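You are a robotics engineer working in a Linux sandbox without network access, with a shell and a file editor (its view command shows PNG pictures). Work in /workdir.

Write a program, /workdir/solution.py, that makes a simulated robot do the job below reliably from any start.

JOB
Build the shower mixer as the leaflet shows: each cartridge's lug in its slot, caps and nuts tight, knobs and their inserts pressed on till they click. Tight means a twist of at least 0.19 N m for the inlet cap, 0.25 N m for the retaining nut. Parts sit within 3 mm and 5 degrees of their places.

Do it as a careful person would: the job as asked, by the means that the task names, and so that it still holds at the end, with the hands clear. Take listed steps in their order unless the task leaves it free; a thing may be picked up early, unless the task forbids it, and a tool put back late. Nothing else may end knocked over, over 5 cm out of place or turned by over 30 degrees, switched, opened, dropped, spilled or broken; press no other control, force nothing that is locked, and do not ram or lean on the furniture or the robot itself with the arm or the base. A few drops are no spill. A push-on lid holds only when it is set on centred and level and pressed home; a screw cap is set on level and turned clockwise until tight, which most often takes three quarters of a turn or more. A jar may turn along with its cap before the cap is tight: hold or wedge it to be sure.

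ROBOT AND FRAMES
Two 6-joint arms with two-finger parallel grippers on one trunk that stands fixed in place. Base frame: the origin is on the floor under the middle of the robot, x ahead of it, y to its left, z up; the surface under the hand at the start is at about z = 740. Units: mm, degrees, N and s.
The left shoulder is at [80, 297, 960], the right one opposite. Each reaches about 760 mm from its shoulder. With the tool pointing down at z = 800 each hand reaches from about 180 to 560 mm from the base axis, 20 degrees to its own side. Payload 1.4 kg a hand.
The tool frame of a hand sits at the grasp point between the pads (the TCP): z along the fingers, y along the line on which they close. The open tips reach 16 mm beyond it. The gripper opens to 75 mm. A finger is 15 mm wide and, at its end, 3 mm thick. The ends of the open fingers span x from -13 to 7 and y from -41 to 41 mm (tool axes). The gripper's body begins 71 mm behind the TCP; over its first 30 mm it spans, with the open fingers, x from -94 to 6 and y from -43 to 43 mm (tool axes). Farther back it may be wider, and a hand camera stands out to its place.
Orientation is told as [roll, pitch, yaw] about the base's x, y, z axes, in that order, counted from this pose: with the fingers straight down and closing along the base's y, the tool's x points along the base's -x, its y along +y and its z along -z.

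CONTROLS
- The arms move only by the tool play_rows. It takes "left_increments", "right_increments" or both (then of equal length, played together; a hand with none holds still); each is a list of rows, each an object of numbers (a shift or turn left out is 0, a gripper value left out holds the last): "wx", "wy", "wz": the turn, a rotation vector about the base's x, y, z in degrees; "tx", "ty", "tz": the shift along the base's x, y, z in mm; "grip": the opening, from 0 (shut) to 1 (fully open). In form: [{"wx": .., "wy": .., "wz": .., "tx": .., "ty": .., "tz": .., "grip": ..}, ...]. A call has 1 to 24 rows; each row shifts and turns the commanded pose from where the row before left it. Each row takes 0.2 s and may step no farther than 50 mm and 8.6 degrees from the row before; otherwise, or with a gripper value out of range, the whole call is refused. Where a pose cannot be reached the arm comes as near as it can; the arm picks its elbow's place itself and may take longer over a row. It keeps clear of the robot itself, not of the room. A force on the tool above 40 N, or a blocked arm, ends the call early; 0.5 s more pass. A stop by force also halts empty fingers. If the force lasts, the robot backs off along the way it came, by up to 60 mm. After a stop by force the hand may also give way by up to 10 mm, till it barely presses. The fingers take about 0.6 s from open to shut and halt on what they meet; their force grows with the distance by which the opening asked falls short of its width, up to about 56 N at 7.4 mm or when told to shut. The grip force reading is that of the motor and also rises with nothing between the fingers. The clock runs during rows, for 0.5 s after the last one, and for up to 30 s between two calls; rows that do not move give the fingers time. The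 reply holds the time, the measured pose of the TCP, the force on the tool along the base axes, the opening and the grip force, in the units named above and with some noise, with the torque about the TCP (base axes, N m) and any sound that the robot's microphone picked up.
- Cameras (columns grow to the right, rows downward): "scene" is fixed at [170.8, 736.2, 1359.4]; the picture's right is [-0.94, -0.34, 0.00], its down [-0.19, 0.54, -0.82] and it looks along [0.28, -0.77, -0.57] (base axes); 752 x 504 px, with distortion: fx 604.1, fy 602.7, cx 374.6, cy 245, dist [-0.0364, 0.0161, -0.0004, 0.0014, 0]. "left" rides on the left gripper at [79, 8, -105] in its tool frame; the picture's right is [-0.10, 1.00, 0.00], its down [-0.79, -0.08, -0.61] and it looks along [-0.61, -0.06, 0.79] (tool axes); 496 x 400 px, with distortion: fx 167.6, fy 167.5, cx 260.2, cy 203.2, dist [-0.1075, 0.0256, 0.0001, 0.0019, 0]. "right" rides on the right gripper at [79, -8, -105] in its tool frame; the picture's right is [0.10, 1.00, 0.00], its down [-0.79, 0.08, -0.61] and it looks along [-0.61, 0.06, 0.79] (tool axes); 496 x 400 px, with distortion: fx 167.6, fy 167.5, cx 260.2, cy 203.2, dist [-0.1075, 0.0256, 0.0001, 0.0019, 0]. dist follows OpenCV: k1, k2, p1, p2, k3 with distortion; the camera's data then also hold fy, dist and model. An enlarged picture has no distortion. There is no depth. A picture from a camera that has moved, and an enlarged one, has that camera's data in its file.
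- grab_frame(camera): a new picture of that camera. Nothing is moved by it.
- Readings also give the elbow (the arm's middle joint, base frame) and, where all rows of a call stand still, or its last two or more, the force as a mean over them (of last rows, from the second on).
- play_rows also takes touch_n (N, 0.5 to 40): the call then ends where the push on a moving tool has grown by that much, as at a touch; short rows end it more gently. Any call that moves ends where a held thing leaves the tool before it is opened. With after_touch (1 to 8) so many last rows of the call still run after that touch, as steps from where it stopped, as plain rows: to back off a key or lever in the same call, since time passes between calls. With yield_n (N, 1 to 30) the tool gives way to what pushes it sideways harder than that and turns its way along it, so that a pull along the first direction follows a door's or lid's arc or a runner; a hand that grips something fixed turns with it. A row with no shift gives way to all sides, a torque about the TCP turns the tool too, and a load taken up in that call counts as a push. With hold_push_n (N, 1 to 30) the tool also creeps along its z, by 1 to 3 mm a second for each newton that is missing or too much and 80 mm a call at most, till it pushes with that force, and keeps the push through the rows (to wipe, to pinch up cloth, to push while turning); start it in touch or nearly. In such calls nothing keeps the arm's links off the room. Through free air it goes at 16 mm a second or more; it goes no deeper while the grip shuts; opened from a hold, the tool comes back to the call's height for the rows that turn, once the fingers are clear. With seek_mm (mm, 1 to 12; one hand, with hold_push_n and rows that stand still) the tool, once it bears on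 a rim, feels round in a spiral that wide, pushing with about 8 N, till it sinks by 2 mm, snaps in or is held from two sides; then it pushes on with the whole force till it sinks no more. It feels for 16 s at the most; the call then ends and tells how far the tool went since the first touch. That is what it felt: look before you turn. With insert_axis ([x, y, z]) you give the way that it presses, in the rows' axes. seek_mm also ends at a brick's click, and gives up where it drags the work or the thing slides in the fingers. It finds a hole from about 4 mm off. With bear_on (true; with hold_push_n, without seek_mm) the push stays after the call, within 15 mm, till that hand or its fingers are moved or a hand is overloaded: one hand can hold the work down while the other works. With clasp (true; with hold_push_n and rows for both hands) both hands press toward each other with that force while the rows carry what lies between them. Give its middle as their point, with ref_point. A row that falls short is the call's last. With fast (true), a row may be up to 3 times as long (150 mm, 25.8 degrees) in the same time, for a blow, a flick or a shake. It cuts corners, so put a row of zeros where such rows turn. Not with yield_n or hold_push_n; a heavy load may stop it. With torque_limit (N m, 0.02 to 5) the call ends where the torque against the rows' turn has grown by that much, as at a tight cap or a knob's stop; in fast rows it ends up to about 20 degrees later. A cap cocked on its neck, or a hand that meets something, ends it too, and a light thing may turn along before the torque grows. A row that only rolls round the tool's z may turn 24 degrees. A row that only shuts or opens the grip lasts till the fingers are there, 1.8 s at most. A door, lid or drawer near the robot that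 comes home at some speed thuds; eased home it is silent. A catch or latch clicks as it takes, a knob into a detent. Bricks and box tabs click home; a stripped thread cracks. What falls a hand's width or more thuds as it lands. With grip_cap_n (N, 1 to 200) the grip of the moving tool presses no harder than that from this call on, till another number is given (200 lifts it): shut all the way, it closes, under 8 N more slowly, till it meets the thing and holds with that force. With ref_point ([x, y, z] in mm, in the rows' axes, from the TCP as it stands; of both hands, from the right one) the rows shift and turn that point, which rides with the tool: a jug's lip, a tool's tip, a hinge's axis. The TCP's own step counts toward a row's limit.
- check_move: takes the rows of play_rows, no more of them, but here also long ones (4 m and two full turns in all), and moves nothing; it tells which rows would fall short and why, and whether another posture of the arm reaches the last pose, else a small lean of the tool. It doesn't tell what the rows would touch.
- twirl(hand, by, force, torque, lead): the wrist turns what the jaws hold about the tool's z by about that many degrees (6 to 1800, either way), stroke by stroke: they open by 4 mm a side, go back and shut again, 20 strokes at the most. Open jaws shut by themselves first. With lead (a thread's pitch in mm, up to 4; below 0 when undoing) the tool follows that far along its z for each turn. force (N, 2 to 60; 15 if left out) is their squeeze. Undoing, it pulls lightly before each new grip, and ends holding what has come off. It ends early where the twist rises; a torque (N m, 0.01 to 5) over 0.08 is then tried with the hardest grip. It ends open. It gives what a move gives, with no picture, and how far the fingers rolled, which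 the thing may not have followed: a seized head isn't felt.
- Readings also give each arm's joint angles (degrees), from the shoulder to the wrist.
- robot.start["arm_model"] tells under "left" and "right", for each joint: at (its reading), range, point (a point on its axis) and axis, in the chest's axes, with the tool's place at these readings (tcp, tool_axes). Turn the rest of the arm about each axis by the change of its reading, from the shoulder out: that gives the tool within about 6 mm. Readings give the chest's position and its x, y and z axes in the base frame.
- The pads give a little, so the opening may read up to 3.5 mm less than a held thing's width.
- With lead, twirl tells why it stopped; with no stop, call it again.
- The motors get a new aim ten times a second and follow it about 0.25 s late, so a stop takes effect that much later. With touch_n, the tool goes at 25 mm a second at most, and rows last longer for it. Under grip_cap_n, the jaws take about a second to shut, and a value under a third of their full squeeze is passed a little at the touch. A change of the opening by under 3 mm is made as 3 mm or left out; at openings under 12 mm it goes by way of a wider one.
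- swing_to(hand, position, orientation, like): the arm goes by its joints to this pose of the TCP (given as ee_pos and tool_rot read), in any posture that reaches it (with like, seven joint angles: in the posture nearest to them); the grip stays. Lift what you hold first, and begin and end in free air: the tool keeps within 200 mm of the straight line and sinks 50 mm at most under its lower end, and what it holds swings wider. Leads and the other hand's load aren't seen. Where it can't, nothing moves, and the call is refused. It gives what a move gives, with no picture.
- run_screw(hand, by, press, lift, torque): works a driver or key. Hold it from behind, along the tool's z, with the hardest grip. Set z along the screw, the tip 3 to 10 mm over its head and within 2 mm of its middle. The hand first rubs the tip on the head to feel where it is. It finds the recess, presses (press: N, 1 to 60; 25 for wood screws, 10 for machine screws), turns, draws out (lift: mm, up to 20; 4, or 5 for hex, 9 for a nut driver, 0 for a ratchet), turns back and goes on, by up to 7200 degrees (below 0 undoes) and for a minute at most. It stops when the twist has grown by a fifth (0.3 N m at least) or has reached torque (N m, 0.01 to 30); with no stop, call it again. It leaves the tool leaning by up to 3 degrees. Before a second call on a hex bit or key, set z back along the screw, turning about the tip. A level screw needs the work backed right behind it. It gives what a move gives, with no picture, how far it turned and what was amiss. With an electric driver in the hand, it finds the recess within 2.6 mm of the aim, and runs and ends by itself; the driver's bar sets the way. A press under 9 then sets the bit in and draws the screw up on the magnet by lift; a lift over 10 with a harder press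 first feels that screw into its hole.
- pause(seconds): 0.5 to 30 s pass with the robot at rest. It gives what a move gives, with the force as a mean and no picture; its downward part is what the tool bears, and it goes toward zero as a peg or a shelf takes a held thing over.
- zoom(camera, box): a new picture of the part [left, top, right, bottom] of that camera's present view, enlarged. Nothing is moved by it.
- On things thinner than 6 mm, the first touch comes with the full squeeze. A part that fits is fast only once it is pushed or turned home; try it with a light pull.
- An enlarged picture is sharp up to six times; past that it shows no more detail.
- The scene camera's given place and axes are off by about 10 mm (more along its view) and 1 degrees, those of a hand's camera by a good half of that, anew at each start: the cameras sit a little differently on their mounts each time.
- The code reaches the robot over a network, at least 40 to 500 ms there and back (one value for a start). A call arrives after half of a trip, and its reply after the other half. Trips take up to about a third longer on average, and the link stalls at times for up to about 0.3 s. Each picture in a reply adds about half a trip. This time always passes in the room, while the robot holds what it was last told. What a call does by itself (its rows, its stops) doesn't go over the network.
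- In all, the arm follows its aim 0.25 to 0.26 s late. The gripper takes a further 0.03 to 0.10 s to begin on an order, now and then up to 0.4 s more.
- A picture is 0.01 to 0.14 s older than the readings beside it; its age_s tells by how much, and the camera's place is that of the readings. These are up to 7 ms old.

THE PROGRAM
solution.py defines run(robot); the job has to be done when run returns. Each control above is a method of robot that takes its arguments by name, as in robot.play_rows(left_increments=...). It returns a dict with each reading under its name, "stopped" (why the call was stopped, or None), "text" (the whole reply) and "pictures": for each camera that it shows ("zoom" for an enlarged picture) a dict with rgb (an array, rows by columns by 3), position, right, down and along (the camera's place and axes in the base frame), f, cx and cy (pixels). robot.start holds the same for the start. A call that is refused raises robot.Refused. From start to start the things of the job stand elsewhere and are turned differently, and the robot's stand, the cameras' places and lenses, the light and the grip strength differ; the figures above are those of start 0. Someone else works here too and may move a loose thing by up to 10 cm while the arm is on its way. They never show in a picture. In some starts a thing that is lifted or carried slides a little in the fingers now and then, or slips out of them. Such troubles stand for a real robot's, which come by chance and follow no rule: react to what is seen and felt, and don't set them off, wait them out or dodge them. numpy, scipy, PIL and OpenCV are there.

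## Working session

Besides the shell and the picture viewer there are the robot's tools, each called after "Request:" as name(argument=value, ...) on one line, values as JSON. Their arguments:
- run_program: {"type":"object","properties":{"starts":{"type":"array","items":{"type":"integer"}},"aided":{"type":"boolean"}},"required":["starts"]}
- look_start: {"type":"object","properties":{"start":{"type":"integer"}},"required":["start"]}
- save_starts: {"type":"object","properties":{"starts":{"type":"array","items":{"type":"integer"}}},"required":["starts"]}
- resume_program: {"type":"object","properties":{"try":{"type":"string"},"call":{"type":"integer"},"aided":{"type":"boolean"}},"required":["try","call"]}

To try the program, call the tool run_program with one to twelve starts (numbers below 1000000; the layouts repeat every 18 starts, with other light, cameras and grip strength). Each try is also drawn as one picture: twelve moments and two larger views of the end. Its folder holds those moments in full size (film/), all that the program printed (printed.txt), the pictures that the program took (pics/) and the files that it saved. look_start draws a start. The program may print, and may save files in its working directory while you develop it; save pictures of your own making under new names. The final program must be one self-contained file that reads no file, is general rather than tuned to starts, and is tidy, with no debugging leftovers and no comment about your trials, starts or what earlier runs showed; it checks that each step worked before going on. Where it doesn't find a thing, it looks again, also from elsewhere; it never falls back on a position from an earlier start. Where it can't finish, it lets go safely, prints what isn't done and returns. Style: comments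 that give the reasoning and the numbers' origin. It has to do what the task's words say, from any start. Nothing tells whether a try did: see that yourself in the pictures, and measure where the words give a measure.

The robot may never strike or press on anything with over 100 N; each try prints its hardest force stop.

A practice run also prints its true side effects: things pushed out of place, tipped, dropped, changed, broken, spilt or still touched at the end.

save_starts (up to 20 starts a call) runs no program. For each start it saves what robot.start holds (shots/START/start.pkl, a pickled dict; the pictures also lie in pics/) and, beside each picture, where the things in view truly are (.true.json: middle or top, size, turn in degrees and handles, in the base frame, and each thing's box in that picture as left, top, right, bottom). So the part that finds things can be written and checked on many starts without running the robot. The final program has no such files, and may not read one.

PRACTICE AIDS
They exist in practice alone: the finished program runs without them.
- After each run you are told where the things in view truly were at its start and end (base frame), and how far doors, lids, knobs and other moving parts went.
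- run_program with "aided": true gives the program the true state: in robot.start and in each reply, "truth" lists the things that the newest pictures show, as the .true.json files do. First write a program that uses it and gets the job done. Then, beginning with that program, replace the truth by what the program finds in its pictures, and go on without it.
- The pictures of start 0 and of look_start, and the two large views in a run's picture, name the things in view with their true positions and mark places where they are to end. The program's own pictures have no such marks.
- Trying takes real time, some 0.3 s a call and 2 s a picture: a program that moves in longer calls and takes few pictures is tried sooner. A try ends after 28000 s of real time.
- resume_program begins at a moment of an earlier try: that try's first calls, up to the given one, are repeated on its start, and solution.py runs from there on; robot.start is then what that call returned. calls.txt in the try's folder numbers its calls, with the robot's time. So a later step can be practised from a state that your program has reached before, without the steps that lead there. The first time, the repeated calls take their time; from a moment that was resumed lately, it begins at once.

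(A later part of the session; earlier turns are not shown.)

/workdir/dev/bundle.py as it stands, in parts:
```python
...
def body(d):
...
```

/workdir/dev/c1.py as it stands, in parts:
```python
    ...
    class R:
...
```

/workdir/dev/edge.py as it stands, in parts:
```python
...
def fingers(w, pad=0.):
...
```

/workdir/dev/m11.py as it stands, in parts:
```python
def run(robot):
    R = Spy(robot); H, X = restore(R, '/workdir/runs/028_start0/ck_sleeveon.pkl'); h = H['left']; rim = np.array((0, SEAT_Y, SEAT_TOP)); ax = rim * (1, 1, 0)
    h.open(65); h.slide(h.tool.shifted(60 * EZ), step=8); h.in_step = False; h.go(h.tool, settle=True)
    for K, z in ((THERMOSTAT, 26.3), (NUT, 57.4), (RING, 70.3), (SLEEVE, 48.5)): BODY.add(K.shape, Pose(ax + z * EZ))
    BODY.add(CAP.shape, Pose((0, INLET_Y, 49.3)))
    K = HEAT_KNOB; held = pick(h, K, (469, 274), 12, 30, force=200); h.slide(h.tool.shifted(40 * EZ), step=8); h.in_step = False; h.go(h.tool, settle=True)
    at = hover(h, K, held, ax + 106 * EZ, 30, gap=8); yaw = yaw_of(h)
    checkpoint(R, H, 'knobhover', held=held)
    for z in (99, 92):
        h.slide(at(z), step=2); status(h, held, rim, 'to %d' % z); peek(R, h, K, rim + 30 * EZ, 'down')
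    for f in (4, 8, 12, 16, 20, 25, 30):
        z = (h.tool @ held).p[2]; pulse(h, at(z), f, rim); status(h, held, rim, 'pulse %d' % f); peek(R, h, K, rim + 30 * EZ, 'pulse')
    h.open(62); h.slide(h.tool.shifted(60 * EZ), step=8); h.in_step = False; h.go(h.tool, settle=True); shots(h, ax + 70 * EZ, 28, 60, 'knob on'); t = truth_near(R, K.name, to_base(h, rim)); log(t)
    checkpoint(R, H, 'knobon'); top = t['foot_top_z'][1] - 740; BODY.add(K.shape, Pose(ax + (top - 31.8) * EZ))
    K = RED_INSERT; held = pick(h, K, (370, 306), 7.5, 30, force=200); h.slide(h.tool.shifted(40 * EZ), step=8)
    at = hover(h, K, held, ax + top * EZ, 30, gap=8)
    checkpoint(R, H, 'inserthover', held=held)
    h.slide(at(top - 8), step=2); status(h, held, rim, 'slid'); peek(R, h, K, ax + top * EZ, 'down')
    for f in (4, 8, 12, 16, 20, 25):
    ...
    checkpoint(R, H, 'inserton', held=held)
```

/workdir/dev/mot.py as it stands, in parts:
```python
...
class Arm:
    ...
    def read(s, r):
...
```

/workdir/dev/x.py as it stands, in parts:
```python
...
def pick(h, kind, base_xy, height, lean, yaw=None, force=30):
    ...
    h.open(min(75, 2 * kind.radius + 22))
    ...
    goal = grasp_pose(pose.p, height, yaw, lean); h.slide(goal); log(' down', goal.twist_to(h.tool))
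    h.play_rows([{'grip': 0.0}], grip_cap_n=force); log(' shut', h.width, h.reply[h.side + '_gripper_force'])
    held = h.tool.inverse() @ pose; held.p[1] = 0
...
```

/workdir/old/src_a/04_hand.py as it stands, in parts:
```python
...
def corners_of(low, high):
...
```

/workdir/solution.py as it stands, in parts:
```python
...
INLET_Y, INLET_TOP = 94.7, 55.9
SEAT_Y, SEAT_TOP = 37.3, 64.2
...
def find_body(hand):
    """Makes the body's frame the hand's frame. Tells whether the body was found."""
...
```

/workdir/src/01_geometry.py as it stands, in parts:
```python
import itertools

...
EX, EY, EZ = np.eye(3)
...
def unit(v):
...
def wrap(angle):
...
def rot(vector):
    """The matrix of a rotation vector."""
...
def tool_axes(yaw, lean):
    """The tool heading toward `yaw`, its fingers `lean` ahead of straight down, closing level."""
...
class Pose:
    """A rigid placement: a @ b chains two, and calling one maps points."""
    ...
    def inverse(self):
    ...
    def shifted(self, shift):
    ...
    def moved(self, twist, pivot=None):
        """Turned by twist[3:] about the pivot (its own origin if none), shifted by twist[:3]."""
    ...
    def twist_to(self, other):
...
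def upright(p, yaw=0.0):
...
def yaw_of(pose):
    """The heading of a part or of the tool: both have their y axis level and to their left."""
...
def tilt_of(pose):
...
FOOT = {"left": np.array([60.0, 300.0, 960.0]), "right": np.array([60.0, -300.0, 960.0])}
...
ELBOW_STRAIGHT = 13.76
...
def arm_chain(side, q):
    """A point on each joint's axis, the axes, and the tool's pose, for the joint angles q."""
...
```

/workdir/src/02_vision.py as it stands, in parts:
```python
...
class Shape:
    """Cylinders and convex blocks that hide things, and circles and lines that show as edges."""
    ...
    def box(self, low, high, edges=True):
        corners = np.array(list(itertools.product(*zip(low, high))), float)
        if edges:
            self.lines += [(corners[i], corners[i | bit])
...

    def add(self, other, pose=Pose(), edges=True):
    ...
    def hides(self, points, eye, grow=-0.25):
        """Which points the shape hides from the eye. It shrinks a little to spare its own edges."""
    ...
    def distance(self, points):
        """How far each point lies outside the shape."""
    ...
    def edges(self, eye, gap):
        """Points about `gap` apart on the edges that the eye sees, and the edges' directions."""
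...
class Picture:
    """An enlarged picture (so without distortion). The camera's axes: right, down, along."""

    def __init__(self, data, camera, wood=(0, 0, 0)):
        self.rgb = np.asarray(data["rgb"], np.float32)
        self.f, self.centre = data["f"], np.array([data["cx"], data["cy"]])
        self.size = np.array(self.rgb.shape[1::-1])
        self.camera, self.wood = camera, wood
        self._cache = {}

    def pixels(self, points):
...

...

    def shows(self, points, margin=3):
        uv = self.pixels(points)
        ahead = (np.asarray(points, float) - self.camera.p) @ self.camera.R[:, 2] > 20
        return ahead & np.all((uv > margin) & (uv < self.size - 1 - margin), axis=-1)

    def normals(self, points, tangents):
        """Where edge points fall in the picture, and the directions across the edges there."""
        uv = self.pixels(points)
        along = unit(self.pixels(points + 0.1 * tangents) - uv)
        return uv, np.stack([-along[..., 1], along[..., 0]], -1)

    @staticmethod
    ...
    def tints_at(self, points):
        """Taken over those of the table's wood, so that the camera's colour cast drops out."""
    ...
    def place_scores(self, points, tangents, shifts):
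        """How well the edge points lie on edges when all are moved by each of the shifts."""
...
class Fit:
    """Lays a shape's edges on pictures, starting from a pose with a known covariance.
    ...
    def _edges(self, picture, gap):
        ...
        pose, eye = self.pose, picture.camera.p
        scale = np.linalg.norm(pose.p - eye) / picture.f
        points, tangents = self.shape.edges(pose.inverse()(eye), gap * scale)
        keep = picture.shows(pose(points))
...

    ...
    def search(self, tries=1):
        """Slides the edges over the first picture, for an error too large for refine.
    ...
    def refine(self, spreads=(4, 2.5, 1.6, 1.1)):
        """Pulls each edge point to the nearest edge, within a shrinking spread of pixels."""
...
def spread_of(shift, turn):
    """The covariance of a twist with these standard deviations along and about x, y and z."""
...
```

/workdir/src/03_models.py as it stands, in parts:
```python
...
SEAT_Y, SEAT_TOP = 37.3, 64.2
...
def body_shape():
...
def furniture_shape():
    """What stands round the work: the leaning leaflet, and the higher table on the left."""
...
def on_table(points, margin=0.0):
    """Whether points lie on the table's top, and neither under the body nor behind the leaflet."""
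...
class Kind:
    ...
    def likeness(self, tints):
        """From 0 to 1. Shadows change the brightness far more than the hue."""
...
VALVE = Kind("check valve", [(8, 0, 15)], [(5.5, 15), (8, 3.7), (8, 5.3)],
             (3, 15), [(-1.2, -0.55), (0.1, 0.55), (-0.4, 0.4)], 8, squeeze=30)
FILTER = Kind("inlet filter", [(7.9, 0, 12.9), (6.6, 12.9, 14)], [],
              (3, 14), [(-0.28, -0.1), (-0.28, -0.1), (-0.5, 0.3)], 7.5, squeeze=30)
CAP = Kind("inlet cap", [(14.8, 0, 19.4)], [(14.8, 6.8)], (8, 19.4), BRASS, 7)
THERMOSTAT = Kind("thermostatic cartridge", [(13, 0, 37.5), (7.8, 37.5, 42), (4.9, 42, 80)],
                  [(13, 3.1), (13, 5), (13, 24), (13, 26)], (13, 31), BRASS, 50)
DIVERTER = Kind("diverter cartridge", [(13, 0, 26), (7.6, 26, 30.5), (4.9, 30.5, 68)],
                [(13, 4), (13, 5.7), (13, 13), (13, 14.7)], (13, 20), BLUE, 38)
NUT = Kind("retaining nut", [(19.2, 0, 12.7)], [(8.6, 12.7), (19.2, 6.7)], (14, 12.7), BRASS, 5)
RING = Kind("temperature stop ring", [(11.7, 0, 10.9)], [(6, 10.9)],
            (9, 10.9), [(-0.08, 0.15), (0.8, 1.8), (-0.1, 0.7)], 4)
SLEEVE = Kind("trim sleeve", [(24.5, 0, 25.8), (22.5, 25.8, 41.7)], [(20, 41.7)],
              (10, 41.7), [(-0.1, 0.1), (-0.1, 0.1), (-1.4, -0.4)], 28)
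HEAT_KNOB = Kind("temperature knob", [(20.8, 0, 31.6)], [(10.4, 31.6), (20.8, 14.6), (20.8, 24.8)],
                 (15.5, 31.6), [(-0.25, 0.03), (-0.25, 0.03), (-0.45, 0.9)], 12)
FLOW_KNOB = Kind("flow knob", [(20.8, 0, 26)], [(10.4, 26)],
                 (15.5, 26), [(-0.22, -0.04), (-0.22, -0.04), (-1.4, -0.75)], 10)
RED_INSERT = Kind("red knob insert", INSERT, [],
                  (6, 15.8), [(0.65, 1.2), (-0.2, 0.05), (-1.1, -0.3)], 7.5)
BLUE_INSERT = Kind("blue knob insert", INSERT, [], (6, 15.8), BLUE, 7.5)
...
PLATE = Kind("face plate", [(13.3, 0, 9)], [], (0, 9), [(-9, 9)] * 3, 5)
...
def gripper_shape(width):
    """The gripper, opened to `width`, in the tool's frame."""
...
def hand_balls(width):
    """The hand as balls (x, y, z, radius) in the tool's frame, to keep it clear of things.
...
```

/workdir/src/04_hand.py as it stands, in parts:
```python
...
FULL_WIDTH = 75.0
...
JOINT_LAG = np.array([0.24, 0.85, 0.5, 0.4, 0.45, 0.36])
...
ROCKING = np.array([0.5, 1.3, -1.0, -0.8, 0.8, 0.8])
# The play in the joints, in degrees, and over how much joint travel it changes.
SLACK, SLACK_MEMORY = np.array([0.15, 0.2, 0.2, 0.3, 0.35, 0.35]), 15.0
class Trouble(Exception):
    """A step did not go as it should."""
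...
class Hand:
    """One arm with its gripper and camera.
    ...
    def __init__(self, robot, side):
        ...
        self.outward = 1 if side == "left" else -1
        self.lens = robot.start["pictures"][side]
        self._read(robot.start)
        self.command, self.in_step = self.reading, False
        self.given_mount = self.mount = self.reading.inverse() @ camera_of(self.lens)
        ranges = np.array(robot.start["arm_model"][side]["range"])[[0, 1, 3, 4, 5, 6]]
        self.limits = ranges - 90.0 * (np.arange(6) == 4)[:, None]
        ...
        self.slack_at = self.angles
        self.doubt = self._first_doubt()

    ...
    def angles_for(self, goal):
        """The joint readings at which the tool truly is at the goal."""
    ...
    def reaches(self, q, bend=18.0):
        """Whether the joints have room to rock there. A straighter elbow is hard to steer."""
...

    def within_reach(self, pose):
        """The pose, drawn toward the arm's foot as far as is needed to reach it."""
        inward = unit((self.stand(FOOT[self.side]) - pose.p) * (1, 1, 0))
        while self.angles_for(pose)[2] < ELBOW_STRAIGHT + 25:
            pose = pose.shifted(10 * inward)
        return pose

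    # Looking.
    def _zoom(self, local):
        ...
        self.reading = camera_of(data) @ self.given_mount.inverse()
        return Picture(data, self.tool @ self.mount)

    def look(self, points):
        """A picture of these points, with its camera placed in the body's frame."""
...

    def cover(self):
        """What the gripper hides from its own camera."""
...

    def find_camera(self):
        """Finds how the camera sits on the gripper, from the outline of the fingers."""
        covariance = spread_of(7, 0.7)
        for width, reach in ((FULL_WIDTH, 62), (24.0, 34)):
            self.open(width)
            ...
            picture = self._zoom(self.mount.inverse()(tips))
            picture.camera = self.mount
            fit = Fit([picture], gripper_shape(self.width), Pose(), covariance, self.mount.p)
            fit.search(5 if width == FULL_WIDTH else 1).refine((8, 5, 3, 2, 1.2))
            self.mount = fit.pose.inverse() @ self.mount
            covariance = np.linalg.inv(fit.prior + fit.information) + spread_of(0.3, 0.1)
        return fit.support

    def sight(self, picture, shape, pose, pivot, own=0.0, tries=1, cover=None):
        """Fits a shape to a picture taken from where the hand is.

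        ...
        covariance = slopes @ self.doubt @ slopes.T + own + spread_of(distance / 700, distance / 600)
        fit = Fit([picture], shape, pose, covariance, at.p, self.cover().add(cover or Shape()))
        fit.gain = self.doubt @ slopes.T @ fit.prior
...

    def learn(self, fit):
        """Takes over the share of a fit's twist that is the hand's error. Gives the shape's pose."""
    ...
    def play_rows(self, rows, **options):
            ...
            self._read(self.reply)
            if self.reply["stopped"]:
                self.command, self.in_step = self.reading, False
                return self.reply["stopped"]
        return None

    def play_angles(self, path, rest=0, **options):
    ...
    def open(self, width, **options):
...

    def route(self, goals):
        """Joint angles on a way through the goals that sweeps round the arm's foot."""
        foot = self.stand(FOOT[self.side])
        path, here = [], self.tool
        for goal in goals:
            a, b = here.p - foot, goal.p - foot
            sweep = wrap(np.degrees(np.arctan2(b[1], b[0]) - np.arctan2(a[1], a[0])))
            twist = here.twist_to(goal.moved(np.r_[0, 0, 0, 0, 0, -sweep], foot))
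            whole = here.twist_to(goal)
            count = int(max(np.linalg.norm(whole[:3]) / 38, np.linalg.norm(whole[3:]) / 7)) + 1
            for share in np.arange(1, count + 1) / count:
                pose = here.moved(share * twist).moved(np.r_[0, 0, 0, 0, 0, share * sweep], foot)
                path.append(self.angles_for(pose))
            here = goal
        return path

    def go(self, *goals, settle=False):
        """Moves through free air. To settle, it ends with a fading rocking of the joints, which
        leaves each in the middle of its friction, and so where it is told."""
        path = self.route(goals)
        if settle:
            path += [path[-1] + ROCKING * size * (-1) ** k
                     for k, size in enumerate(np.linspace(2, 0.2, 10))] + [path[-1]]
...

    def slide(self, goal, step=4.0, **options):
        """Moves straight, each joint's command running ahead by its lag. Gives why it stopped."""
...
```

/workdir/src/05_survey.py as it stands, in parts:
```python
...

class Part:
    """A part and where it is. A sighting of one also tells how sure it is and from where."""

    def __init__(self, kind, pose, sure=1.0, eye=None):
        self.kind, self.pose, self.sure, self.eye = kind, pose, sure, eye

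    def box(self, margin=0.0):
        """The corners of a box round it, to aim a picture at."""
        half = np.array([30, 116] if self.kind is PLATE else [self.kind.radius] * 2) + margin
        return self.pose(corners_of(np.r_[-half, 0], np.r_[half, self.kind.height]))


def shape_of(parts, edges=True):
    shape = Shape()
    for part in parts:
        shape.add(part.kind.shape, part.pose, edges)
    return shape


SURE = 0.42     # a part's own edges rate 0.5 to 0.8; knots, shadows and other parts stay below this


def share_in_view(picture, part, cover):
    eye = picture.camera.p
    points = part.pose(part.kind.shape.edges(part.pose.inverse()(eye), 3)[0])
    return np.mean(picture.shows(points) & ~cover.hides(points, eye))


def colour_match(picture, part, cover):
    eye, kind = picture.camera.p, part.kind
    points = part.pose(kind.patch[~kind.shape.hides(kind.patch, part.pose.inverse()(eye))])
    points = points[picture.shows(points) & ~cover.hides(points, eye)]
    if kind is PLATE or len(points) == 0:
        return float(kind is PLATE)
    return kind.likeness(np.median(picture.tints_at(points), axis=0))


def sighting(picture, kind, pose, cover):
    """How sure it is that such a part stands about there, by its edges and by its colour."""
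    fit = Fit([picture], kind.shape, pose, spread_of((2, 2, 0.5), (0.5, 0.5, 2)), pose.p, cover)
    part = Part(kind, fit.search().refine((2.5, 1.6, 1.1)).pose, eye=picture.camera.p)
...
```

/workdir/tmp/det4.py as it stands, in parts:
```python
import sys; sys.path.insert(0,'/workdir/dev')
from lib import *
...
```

View /workdir/tmp/a.png

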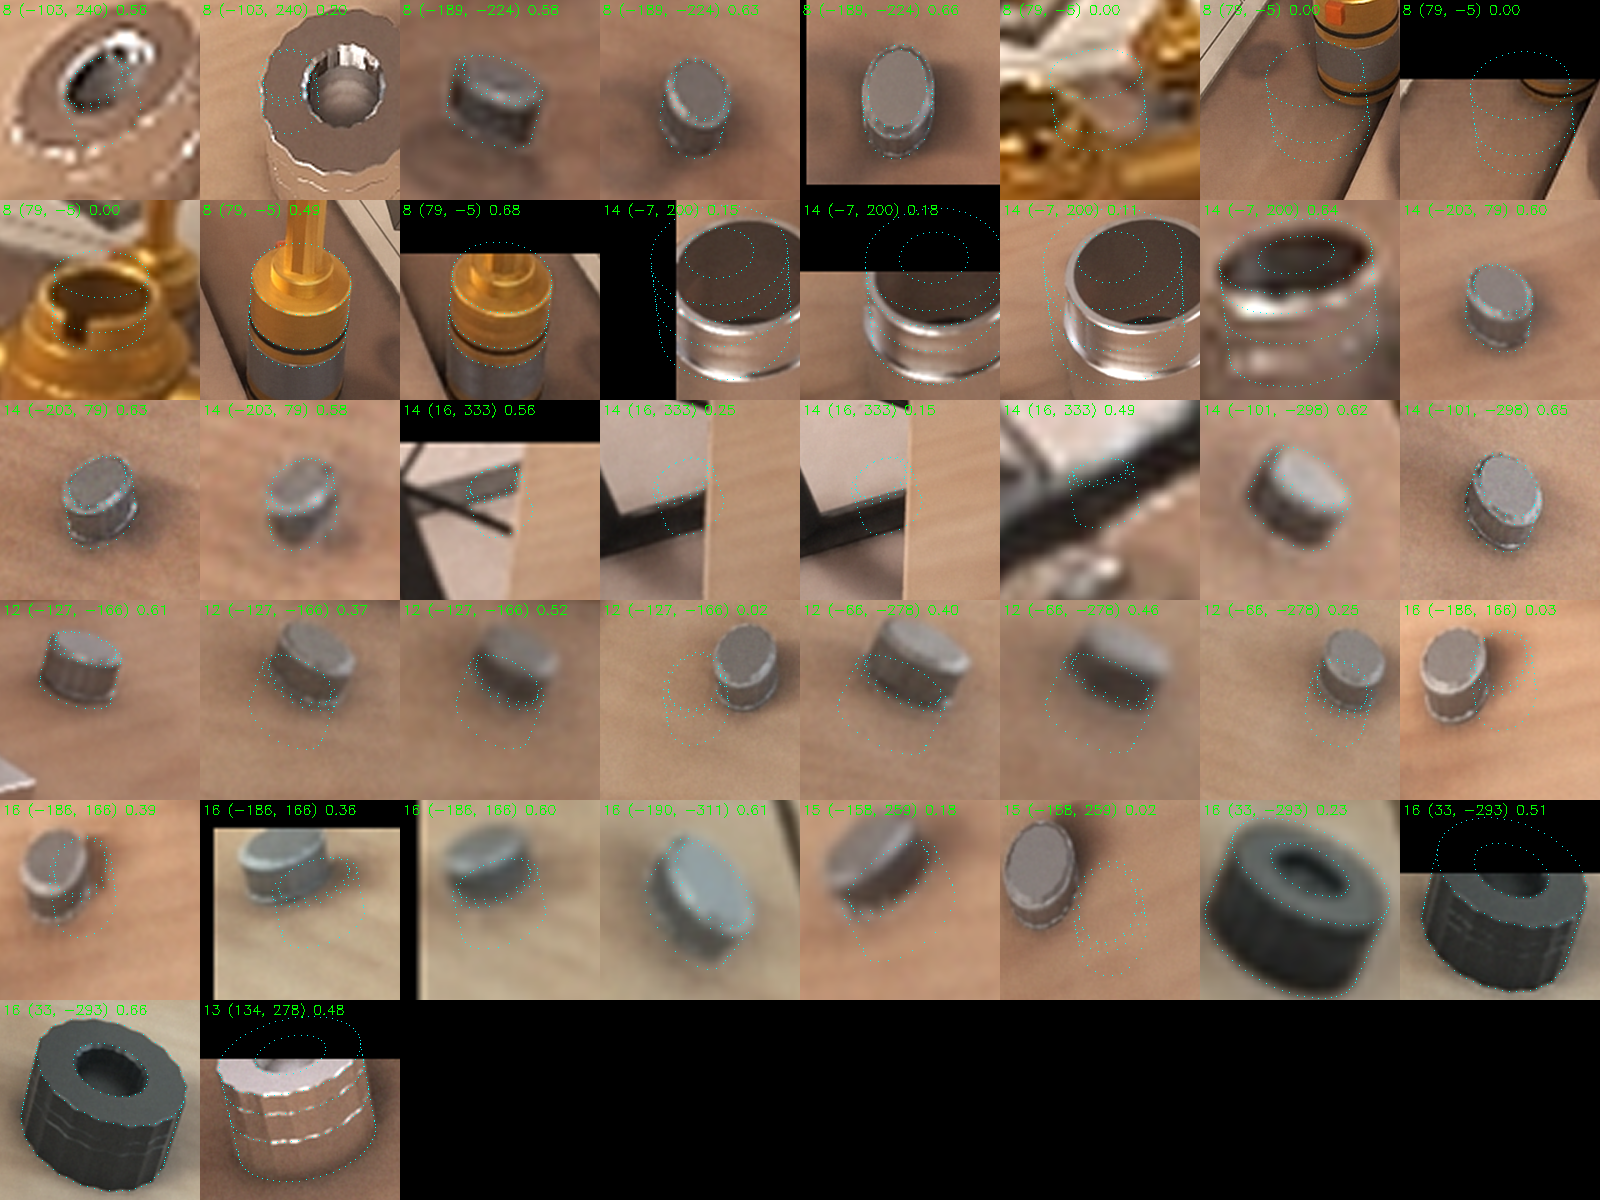

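```bash
cd /workdir; python3 - <<'E'
s=open('src/02_vision.py').read()
s=s.replace('''    """An enlarged picture (so without distortion). The camera's axes: right, down, along."""

    def __init__(self, data, camera, wood=(0, 0, 0)):''','''    """An enlarged picture (so without distortion). The camera's axes: right, down, along.

    `fingers` is the gripper's shape in the camera's frame, `wood` the tints of the table's top.
    """

    def __init__(self, data, camera, fingers=None, wood=(0, 0, 0)):''')
s=s.replace("        self.camera, self.wood = camera, wood\n","        self.camera, self.fingers, self.wood = camera, fingers or Shape(), wood\n")
a=s.index('    def shows(self'); b=s.index('    def normals(')
s=s[:a]+'''    def shows(self, points, margin=3):
        uv, local = self.pixels(points), self.camera.inverse()(points)
        shown = (local[:, 2] > 20) & np.all((uv > margin) & (uv < self.size - 1 - margin), axis=1)
        shown[shown] = ~self.fingers.hides(local[shown], np.zeros(3), 1.0)
        return shown

    def detail(self, point):
        """Pixels to the millimetre there."""
        return self.f / np.linalg.norm(point - self.camera.p)

'''+s[b:]
s=s.replace('''        scale = np.linalg.norm(pose.p - eye) / picture.f
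        points, tangents = self.shape.edges(pose.inverse()(eye), gap * scale)''','''        points, tangents = self.shape.edges(pose.inverse()(eye), gap / picture.detail(pose.p))''')
s=s.replace('''        corners = np.array(list(itertools.product(*zip(low, high))), float)
''','''        corners = corners_of(low, high)
''')
open('src/02_vision.py','w').write(s)

s=open('src/04_hand.py').read()
s=s.replace('''        return Picture(data, self.tool @ self.mount)
''','''        fingers = Shape().add(gripper_shape(self.width), self.mount.inverse(), edges=False)
        return Picture(data, self.tool @ self.mount, fingers, self.wood)
''')
a=s.index('    def cover(self)'); b=s.index('    def find_camera')
s=s[:a]+s[b:]
s=s.replace("            picture.camera = self.mount\n","            picture.camera, picture.fingers = self.mount, Shape()\n")
s=s.replace("self.cover().add(cover or Shape()))","cover)")
s=s.replace("        self.lens = robot.start[\"pictures\"][side]\n","        self.lens, self.wood = robot.start[\"pictures\"][side], np.zeros(3)\n")
a=s.index('    def route(self'); b=s.index('        if settle:\n            path +=')
s=s[:a]+'''    def route(self, goals):
        """The tool's poses on a way through the goals that sweeps round the arm's foot."""
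        foot = self.stand(FOOT[self.side])
        poses, here = [], self.tool
        for goal in goals:
            a, b = here.p - foot, goal.p - foot
            sweep = wrap(np.degrees(np.arctan2(b[1], b[0]) - np.arctan2(a[1], a[0])))
            twist = here.twist_to(goal.moved(np.r_[0, 0, 0, 0, 0, -sweep], foot))
            whole = here.twist_to(goal)
            count = int(max(np.linalg.norm(whole[:3]) / 38, np.linalg.norm(whole[3:]) / 7)) + 1
            poses += [here.moved(share * twist).moved(np.r_[0, 0, 0, 0, 0, share * sweep], foot)
                      for share in np.arange(1, count + 1) / count]
            here = goal
        return poses

    def go(self, *goals, settle=False):
        """Moves through free air. To settle, it ends with a fading rocking of the joints, which
        leaves each in the middle of its friction, and so where it is told."""
        path = [self.angles_for(pose) for pose in self.route(goals)]
'''+s[b:]
a=s.index('    def slide(self')
s=s[:a]+'''    def follow(self, poses, **options):
        """Moves through close poses, each joint's command running ahead by its lag."""
        path = np.array([self.angles_for(pose) for pose in poses])
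        ways = np.diff(path, axis=0) * min(len(path) - 1, 5)
        return self.play_angles(path[1:] + JOINT_LAG * np.clip(ways / 0.2, -1, 1), **options)

    def slide(self, goal, step=4.0, **options):
        """Moves straight and slowly."""
        here = self.tool
        twist = here.twist_to(goal)
        count = int(max(np.linalg.norm(twist[:3]) / step, np.linalg.norm(twist[3:]) / 7)) + 1
        return self.follow([here.moved(twist * k / count) for k in range(count + 1)], **options)

    def push(self, poses, force, point):
        """Presses straight down at a point while the tool passes through the poses.

        A command far below would slide the soft arm sideways. Instead each joint is wound up by
        just the torque that this force asks of it. The force is taken off again within the call,
        since an arm that ends a call short of its command counts as blocked.
        """
        rise, fall = np.linspace(0, force, 7)[1:], np.linspace(force, 0, 5)[1:]
        poses = [poses[0]] * len(rise) + list(poses) + [poses[-1]] * len(fall)
        forces = np.r_[rise, [force] * (len(poses) - len(rise) - len(fall)), fall]
        path = []
        for pose, newtons in zip(poses, forces):
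            q = self.angles_for(pose)
            points, axes, tool = arm_chain(self.side, q)
            to_base = tool @ pose.inverse()
            moments = np.cross((to_base(point) - points) / 1000, -newtons * to_base.R[:, 2])
            path.append(q + (axes * moments).sum(1) / STIFFNESS)
        return self.play_angles(path, rest=1)


'''
s=s.replace('''# The play in the joints,''','''# The joints' stiffness in N m a degree (80 and 10 N m a radian), from their give under load.
STIFFNESS = np.radians([80, 80, 80, 10, 10, 10])
# The play in the joints,''')
s=s.replace('''    def within_reach(self, pose):
        """The pose, drawn toward the arm's foot as far as is needed to reach it."""
        inward = unit((self.stand(FOOT[self.side]) - pose.p) * (1, 1, 0))
        while self.angles_for(pose)[2] < ELBOW_STRAIGHT + 25:
            pose = pose.shifted(10 * inward)
        return pose
''','''    def inward(self, point):
        """The level direction from a point toward the arm's foot."""
        return unit((self.stand(FOOT[self.side]) - point) * (1, 1, 0))

    def heading(self, point):
        """The tool's yaw at which it reaches straight out to a point."""
        x, y, _ = -self.inward(point)
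        return np.degrees(np.arctan2(y, x))

    def within_reach(self, pose):
        """The pose, drawn toward the arm's foot as far as is needed to reach it."""
        while self.angles_for(pose)[2] < ELBOW_STRAIGHT + 16:
            pose = pose.shifted(4 * self.inward(pose.p))
        return pose
''')
open('src/04_hand.py','w').write(s)

s=open('src/05_survey.py').read()
a=s.index('class Part:')
s=s[:a]+'''class Part:
    """A part and where it is."""

    def __init__(self, kind, pose):
        self.kind, self.pose = kind, pose

    def box(self, margin=0.0):
        """The corners of a box round it, to aim a picture at."""
        half = np.array([30, 116] if self.kind is PLATE else [self.kind.radius] * 2) + margin
        return self.pose(corners_of(np.r_[-half, 0], np.r_[half, self.kind.height]))


def shape_of(parts, edges=True):
    shape = Shape()
    for part in parts:
        shape.add(part.kind.shape, part.pose, edges)
    return shape


def on_foot(pose):
    """The pose, set exactly upright on the table."""
    return upright(pose.p * (1, 1, 0), yaw_of(pose))


SURE = 0.42     # a part's own edges rate 0.5 to 0.8; knots, shadows and other parts mostly less


def in_view(picture, part, cover):
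    """Whether enough of the part shows, and finely enough, to judge it."""
    eye = picture.camera.p
    points = part.pose(part.kind.shape.edges(part.pose.inverse()(eye), 3)[0])
    share = np.mean(picture.shows(points) & ~cover.hides(points, eye))
    return share > (0.45 if part.kind is PLATE else 0.7) and picture.detail(part.pose.p) > 1.0


def colour_match(picture, part, cover):
    eye, kind = picture.camera.p, part.kind
    points = part.pose(kind.patch[~kind.shape.hides(kind.patch, part.pose.inverse()(eye))])
    points = points[picture.shows(points) & ~cover.hides(points, eye)]
    if kind is PLATE or len(points) == 0:
        return float(kind is PLATE)
    return kind.likeness(np.median(picture.tints_at(points), axis=0))


def rate(picture, part, cover, doubt=2.0):
    """How sure it is that the part stands about there, by edges and colour, and just where."""
    fit = Fit([picture], part.kind.shape, part.pose, spread_of((doubt, doubt, 0.5), (0.5, 0.5, 2)),
              part.pose.p, cover).search().refine((2.5, 1.6, 1.1))
    return fit.support * colour_match(picture, Part(part.kind, fit.pose), cover), on_foot(fit.pose)


def likely_spots(picture, kind, shape):
    """The three places on the table where the shape's edges show best, the colour being right."""
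    cell, eye, found = 30, picture.camera.p, []
    centres = np.mgrid[-270:190:cell, -330:331:cell, 0:1].reshape(3, -1).T.astype(float)
    shifts = np.mgrid[-cell / 2:cell / 2:1.5, -cell / 2:cell / 2:1.5, 0:1].reshape(3, -1).T
    for centre in centres[picture.shows(centres + kind.height / 2 * EZ, -30)]:
        spots = centre + shifts
        patches = spots + kind.patch[np.argmax(kind.patch @ (eye - centre))]
        fits = on_table(spots, 6) & (kind.likeness(picture.tints_at(patches)) > 0.3)
        if fits.any() and picture.detail(centre) > 1.0:
            points, tangents = shape.edges(eye - centre, 4)
            scores = picture.place_scores(points + centre, tangents, shifts[fits])
            found.append((scores.max(), spots[fits][scores.argmax()]))
    spots = []
    for score, spot in sorted(found, key=lambda entry: -entry[0]):
        if score > 0.25 and all(np.linalg.norm(spot - other) > 12 for other in spots):
            spots.append(spot)
    return spots[:3]


def likely_poses(picture, kind):
    if kind is not PLATE:
        return [Pose(spot) for spot in likely_spots(picture, kind, kind.shape)]
    # Find one of the plate's holes, then turn the plate about it till the rest fits too.
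    hole = Shape()
    hole.circles.append((PLATE.height * EZ, EZ, PLATE.shape.circles[0][2]))
    points, tangents = PLATE.shape.edges(1e4 * EZ, 6)
    best = []
    for spot in likely_spots(picture, PLATE, hole)[:2]:
        poses = [upright(spot, yaw) @ Pose(SEAT_Y * EY) for yaw in np.arange(0, 360, 1.5)]
        scores = [picture.place_scores(pose(points), tangents @ pose.R.T, np.zeros((1, 3)))[0]
                  for pose in poses]
        best.append(poses[int(np.argmax(scores))])
    return best


def identify(pictures, wanted, known, cover):
    """Finds parts of the kinds wanted standing on the table, beside those that are known.

    A template also fits pieces of other things, but seldom from two sides. So each candidate is
    rated in all pictures that show it, and of two rivals the one that explains more edges wins.
    """
    rated = []
    for picture, kind in itertools.product(pictures, dict.fromkeys(wanted)):
        for pose in likely_poses(picture, kind):
            part = Part(kind, pose)
            if (any(other.kind is kind and np.linalg.norm(other.pose.p - pose.p) < 5
                    for _, other, _ in rated) or not in_view(picture, part, cover)):
                continue
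            sure, part.pose = rate(picture, part, cover)
            if sure > SURE:
                views = [(view.detail(pose.p) ** 2, rate(view, part, cover, 3)[0])
                         for view in pictures if view is not picture and in_view(view, part, cover)]
                weights, rates = zip((picture.detail(pose.p) ** 2, sure), *views)
                sure = np.average(rates, weights=weights)
                length = len(kind.shape.edges(picture.camera.p - pose.p, 2)[0])
                rated.append(((sure - SURE + 0.08) * np.sqrt(length), part, picture.camera.p))
                part.sure = sure  #D
    chosen, wanted = [], list(wanted)
    for evidence, part, eye in sorted(rated, key=lambda entry: -entry[0]):
        others = shape_of(known + chosen)
        room = 10 if part.kind is PLATE else part.kind.radius - 3
        if (evidence > 0 and part.kind in wanted and others.distance(part.pose([4 * EZ]))[0] > room
                and not others.hides(part.pose([part.kind.patch.mean(0)]), eye)[0]):
            chosen.append(part)
            wanted.remove(part.kind)
    return chosen


'''
open('src/05_survey.py','w').write(s)
E
cat > dev/lib.py <<'E'
import sys, glob, pickle, time
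sys.path.insert(0,'/workdir/dev'); from mont import mont
def log(*a): print(*[np.round(np.asarray(x,float), 2).tolist() if isinstance(x, (np.ndarray, float, np.floating)) else x for x in a])
for _f in sorted(glob.glob('/workdir/src/0*.py')): exec(compile(open(_f).read(), _f, 'exec'))
np.set_printoptions(precision=2, suppress=True, linewidth=200)
def pic_of(d):
    cam=Pose(*d['cam']); fingers=Shape().add(gripper_shape(d['w']), cam.inverse()@Pose(*d['tool']), edges=False)
    p=Picture(d, cam, fingers, d.get('wood',(0,0,0))); p.d=d; return p
def draw(pic, pts=None, k=1.0, gain=1.25, col=(255,255,0), text=None):
    im=cv2.resize(cv2.convertScaleAbs(np.ascontiguousarray(pic.rgb[:,:,::-1]),alpha=gain),None,fx=k,fy=k,interpolation=cv2.INTER_CUBIC)
    if pts is not None and len(pts):
        for u in pic.pixels(pts[pic.shows(pts)]): cv2.circle(im,(int(((u[0]+.5)*k-.5)*16),int(((u[1]+.5)*k-.5)*16)),9,col,-1,cv2.LINE_AA,4)
    im=cv2.rotate(im,cv2.ROTATE_180)
    if text: cv2.putText(im,text,(4,16),0,.5,(0,255,0),1,cv2.LINE_AA)
    return im
E
cat > tmp/det3.py <<'E'
import sys; sys.path.insert(0,'/workdir/dev')
from lib import *
BODY=body_shape()
ALL=[VALVE,VALVE,FILTER,FILTER,CAP,CAP,THERMOSTAT,DIVERTER,NUT,NUT,RING,SLEEVE,SLEEVE,PLATE,HEAT_KNOB,FLOW_KNOB,RED_INSERT,BLUE_INSERT]
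for s in map(int,sys.argv[1:]):
    d=pickle.load(open(f'/workdir/runs/033_start{s}/data.pkl','rb')); t0=time.time(); wood={}
    pics=[pic_of(q) for q in d['pics'] if 'body' not in q['tag']]
    for p in pics:
        g=np.mgrid[-270:100:8,-330:330:8,0:1].reshape(3,-1).T.astype(float); g=g[on_table(g)&p.shows(g)]
        wood.setdefault(p.d['side'],[]).append(p.tints_at(g))
    for p in pics: p.wood=np.median(np.vstack(wood[p.d['side']]),axis=0)
    parts=identify(pics,ALL,[],BODY); S=Pose(*d['stand_left']); T=[(t['name'],S(t['centre'])) for t in d['truth'].values()]
    pairs=[(p.pose.p[:2],min((t for t in T if t[0] in p.kind.name),key=lambda t:np.linalg.norm((t[1]-p.pose.p)[:2]))[1][:2]) for p in parts if p.kind not in (FLOW_KNOB,BLUE_INSERT)]
    A,B=map(np.array,zip(*pairs)); M=cv2.estimateAffinePartial2D(B,A,ransacReprojThreshold=8)[0]; err=np.linalg.norm(B@M[:,:2].T+M[:,2]-A,axis=1)
    miss=list(ALL)
    for p in parts: miss.remove(p.kind)
    print(s,round(time.time()-t0),'missing',[k.name for k in miss],'err',np.sort(err)[[8,-2,-1]],'scale',np.hypot(*M[0,:2]).round(3),'low',[(p.kind.name,float(p.sure.round(2))) for p in parts if p.sure<.56])
    pickle.dump([(p.kind.name,p.pose.p,yaw_of(p.pose)) for p in parts],open(f'/workdir/tmp/parts{s}.pkl','wb'))
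E
export OMP_NUM_THREADS=1; (python3 tmp/det3.py 1 3 5 8 &  python3 tmp/det3.py 12 13 14 15 16; wait)
```

```text
1 16 missing ['trim sleeve', 'flow knob'] err [1.97 2.4  2.61] scale 1.015 low []
3 20 missing [] err [1.87 3.01 3.6 ] scale 1.016 low []
5 19 missing ['inlet cap', 'flow knob'] err [2.3  4.29 6.44] scale 1.019 low [('temperature knob', 0.55)]
8 18 missing ['trim sleeve', 'blue knob insert'] err [1.38 2.77 4.18] scale 1.016 low []
12 17 missing ['trim sleeve'] err [2.57 4.83 7.15] scale 1.012 low [('temperature knob', 0.56)]
13 18 missing ['retaining nut'] err [1.07 2.25 2.26] scale 1.017 low []
14 16 missing ['flow knob', 'blue knob insert'] err [0.94 1.93 1.97] scale 1.015 low []
15 16 missing ['retaining nut'] err [1.58 2.42 2.55] scale 1.015 low []
16 17 missing ['inlet filter', 'thermostatic cartridge'] err [1.59 1.89 2.75] scale 1.016 low [('flow knob', 0.5), ('diverter cartridge', 0.42)]
```

```bash
cd /workdir; python3 - <<'E'
s=open('src/04_hand.py').read()
s=s.replace('''        self.command, self.in_step = self.reading, False
        self.given_mount''','''        self.command, self.in_step = self.reading, False
        self.load, self.held = None, None       # the part in the fingers, and its pose in the tool
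        self.given_mount''')
s=s.replace('''        while self.angles_for(pose)[2] < ELBOW_STRAIGHT + 16:
            pose = pose.shifted(4 * self.inward(pose.p))
        return pose
''','''        for _ in range(100):
            if self.angles_for(pose)[2] > ELBOW_STRAIGHT + 16:
                break
            pose = pose.shifted(4 * self.inward(pose.p))
        return pose

    def carrying(self, foot, yaw):
        """The tool's pose at which what it holds stands upright there."""
        return upright(foot, yaw) @ self.held.inverse()

    @property
    def load_pose(self):
        return self.tool @ self.held
''')
s=s.replace('''            if self.reply["stopped"]:
''','''            if self.reply["stopped"]:
                log('  STOP', self.side, self.reply["stopped"], self.force, self.torque)  #D
''')
s=s.replace('''    def route(self, goals):''','''    def shut(self, kind):
        """Grips. The pads give a little, so the opening reads up to 3.5 mm less than the part."""
        self.play_rows([{"grip": 0.0}], grip_cap_n=kind.squeeze)
        return -5 < self.width - kind.width < 3

    def route(self, goals):''')
open('src/04_hand.py','w').write(s)
E
cat > src/06_bench.py <<'E'
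# ---------------------------------------------------------------------------------------------
# The bench: what stands where, and how the hands get about between it.
# ---------------------------------------------------------------------------------------------

# The left hand's views of its half of the table: TCP, yaw, lean, and the tiles (x, x, y, y) that
# are enlarged, each to about two pixels a millimetre. The last view sees behind the body.
VIEWS = [((-215, 165, 200), -8, 18, [(-280, -130, -25, 170), (-280, -130, 145, 335),
                                     (-160, -25, -25, 170), (-160, -25, 145, 335)]),
         ((-90, 225, 190), -5, 28, [(-60, 60, 130, 335), (30, 160, 130, 335)]),
         ((35, 70, 190), -45, 26, [(45, 115, -35, 150)])]
LEANS = (30, 25, 35, 20, 40, 15, 44, 47)    # beyond 47 degrees the camera is lower than the tips
CRUISE = 95         # what travels stays this high: over the tallest part, wherever that is put


def grasp_pose(foot, hold, yaw, lean):
    """The tool with its lowest corner `hold` above a part's foot and just short of its axis."""
    axes = tool_axes(yaw, lean)
    short = np.clip(1.7 / np.tan(np.radians(lean)), 3, 7)
    return Pose(foot + hold * EZ - short * rot(yaw * EZ)[:, 0] - axes @ (7, 0, 16), axes)


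def room_for(balls, tool, obstacles):
    """The least gap between the hand and the obstacles."""
    return (obstacles.distance(tool(balls[:, :3])) - balls[:, 3]).min()


class Bench:
    def __init__(self, robot):
        self.hands = [Hand(robot, side) for side in ("left", "right")]
        self.loose, self.fitted = [], []
        self.busy = None        # the one hand that is not parked

    def mixer(self):
        return body_shape().add(shape_of(self.fitted))

    def obstacles(self, but=()):
        loose = shape_of(part for part in self.loose if part not in but)
        return furniture_shape().add(self.mixer()).add(loose)

    # Getting about.

    def use(self, hand):
        """One hand works at a time; the other waits beside the robot."""
        if self.busy not in (None, hand):
            self.park(self.busy)
        self.busy = hand

    def park(self, hand):
        self.travel(hand, Pose(hand.stand((290, hand.outward * 380, 1010)), tool_axes(0, 20)))
        self.busy = None

    def travel(self, hand, goal, settle=False):
        """Goes straight up, across at the least height that clears everything, and down."""
        self.use(hand)
        balls, obstacles, start = hand_balls(hand.width), self.obstacles(), hand.tool
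        if hand.load:
            points = hand.held(hand.load.kind.shape.edges(-1e4 * EZ + EX, 12)[0])
            balls = np.vstack([balls, np.c_[points, np.zeros(len(points))]])

        def raised(pose, height):
            lowest = (pose(balls[:, :3])[:, 2] - balls[:, 3]).min()
            return hand.within_reach(pose.shifted(max(0, height - lowest) * EZ))

        for height in range(CRUISE, 260, 15):
            goals = [raised(start, height), raised(goal, height)]
            way = hand.route(goals)[len(hand.route(goals[:1])) - 1:]
            way += [a.moved(a.twist_to(b) / 2) for a, b in zip(way, way[1:])]
            if min(room_for(balls, pose, obstacles) for pose in way) > 12:
                break
        hand.go(*goals, goal, settle=settle)

    def rise(self, hand, by):
        hand.slide(hand.within_reach(hand.tool.shifted(by * EZ)), step=8)

    # Looking.

    def fix(self, hand, points=None, cover=None):
        """Corrects the hand's errors by a look at the mixer. Gives the picture."""
        whole = corners_of((-50, -145, 0), (50, 145, 70))
        for tries in (1, 3, 5):
            points = whole if points is None or tries > 1 else points
            picture = hand.look(points)
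            fit = hand.sight(picture, self.mixer(), Pose(), points.mean(0), tries=tries, cover=cover)
            log(' fix', hand.side, fit.support, fit.count, fit.twist)  #D
            if fit.support > SURE and fit.count > 100:
                hand.learn(fit)
                return picture
            snap(picture, [(self.mixer(), fit.pose)], 'POOR FIX')  #D
            hand.doubt = hand.doubt * 3
        raise Trouble("the mixer was not seen where it should be")

    def get_ready(self):
        """Finds each camera's place on its hand, and the mixer."""
        for hand in self.hands:
            hand.go(Pose((290, hand.outward * 380, 270), tool_axes(0, 20)))
        for hand in self.hands:
            self.use(hand)
            for y, yaw in ((120, -8), (190, -25), (60, 5)):
                hand.stand, hand.errors = Pose((0, 0, -740)), np.zeros(24)
                hand.doubt = hand.first_doubt()
                hand.go(Pose((255, hand.outward * y, 265), tool_axes(hand.outward * yaw, 32)))
                if hand.find_camera() > 0.6 and find_body(hand):
                    break
            else:
                raise Trouble("the mixer's body was not found")
            yield hand

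    def scan(self, hand, shift=(0, 0, 0)):
        """Pictures of the hand's half of the table."""
        mirror, pictures = np.array([1, hand.outward, 1]), []
        hand.open(FULL_WIDTH)
        for p, yaw, lean, tiles in VIEWS:
            view = Pose((p + np.array(shift)) * mirror, tool_axes(hand.outward * yaw, lean))
            self.travel(hand, hand.within_reach(self.off_the_robot(hand, view)))
            self.fix(hand)
            pictures += [hand.look(corners_of((x0, y0, 15), (x1, y1, 15)) * mirror)
                         for x0, x1, y0, y1 in tiles]
        grid = np.mgrid[-270:100:8, -330:330:8, 0:1].reshape(3, -1).T.astype(float)
        tints = [view.tints_at(grid[on_table(grid) & view.shows(grid)]) for view in pictures[:4]]
        hand.wood = hand.wood + np.median(np.vstack(tints), axis=0)
        for picture in pictures:
            picture.wood = hand.wood
            stash(picture, hand, 'scan')  #D
        return pictures

    @staticmethod
    def off_the_robot(hand, pose):
        """The pose, pushed out as far as keeps the hand's camera off its own shoulder."""
        gap = np.linalg.norm((pose.p - hand.stand(FOOT[hand.side]))[:2])
        return pose.shifted(-max(0, 265 - gap) * hand.inward(pose.p))

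    def missing(self):
        """The kinds of the parts that are neither fitted nor known to be on the table."""
        kinds = [step.kind for step in STEPS]
        for part in self.loose + self.fitted + [hand.load for hand in self.hands if hand.load]:
            kinds.remove(part.kind)
        return kinds

    def take_stock(self, pictures):
        found = identify(pictures, self.missing(), self.loose, self.mixer())
        self.loose += found
        log('found', [(p.kind.name, round(float(p.sure), 2), p.pose.p[:2].round().tolist()) for p in found], 'missing', [k.name for k in self.missing()])  #D

    def look_for(self, kind):
        """Goes over the whole table again, each time from other places, till such a part shows."""
        for shift in ((0, 0, 0), (30, -45, 25), (-20, 40, -15)):
            for hand in sorted(self.hands, key=lambda hand: hand is not self.busy):
                self.take_stock(self.scan(hand, shift))
                if any(part.kind is kind for part in self.loose):
                    return
        raise Trouble(f"no {kind.name} was found")

    def review(self, hand, around):
        """Checks the loose parts near a point and follows up any that someone has moved.

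        Tells whether all are where they were.
        """
        picture = hand.look(around + corners_of((-110, -115, 10), (90, 115, 30)))
        stash(picture, hand, 'review')  #D
        gone = []
        for part in self.loose:
            cover = self.mixer().add(shape_of(other for other in self.loose if other is not part))
            if in_view(picture, part, cover):
                sure, pose = rate(picture, part, cover, 4)
                if sure > SURE - 0.08:
                    part.pose = pose
                else:
                    log('  gone?', part.kind.name, sure, part.pose.p)  #D
                    gone.append(part)
        stayed = [part for part in self.loose if part not in gone]
        found = identify([picture], [part.kind for part in gone] + self.missing(), stayed, self.mixer())
        for new in found:
            twins = [part for part in gone if part.kind is new.kind]
            log('  seen anew', new.kind.name, new.sure, new.pose.p)  #D
            if twins:
                gone.remove(twins[0])
                twins[0].pose = new.pose
            else:
                self.loose.append(new)
        return not found

    # Choosing how to stand the hand.

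    @staticmethod
    def strain(hand, tool, balls, obstacles):
        """How awkward a pose is: tight, near the end of the reach, or with the wrist twisted."""
        q = hand.angles_for(tool)
        if not hand.reaches(q):
            return np.inf
        # The robot's own platform ends at x = 160, between 845 and 895 above the floor.
        platform = Shape().box((-200, -450, 845), (160, 450, 895))
        room = min(room_for(balls, tool, obstacles),
                   room_for(balls, hand.stand.inverse() @ tool, platform))
        if room < 1.5:
            return np.inf
        return (6 * np.exp(-room / 4) + 2 * np.exp((ELBOW_STRAIGHT + 18 - q[2]) / 10)
                + (q[4] / 30) ** 2 + (q[5] / 50) ** 2)

    def best_yaw(self, hand, lean, kind, pose, obstacles):
        """The least strain with which the hand holds such a part at a pose, and at what yaw."""
        heading, balls = hand.heading(pose.p), hand_balls(kind.opening)
        if kind is PLATE:
            yaws = [heading + wrap(2 * (yaw_of(pose) - heading)) / 2]
        else:
            yaws = heading + np.array([0, -10, 10, -20, 20, -32, 32, -45, 45, -60, 60, -75, 75])
        if not hand.reaches(hand.angles_for(grasp_pose(pose.p, kind.hold, heading, lean))):
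            return np.inf, heading
        best = (np.inf, heading)
        for yaw in yaws:
            tool = grasp_pose(pose.p, kind.hold, yaw, lean)
            best = min(best, (self.strain(hand, tool, balls, obstacles), yaw))
            if best[0] < 0.7:
                break
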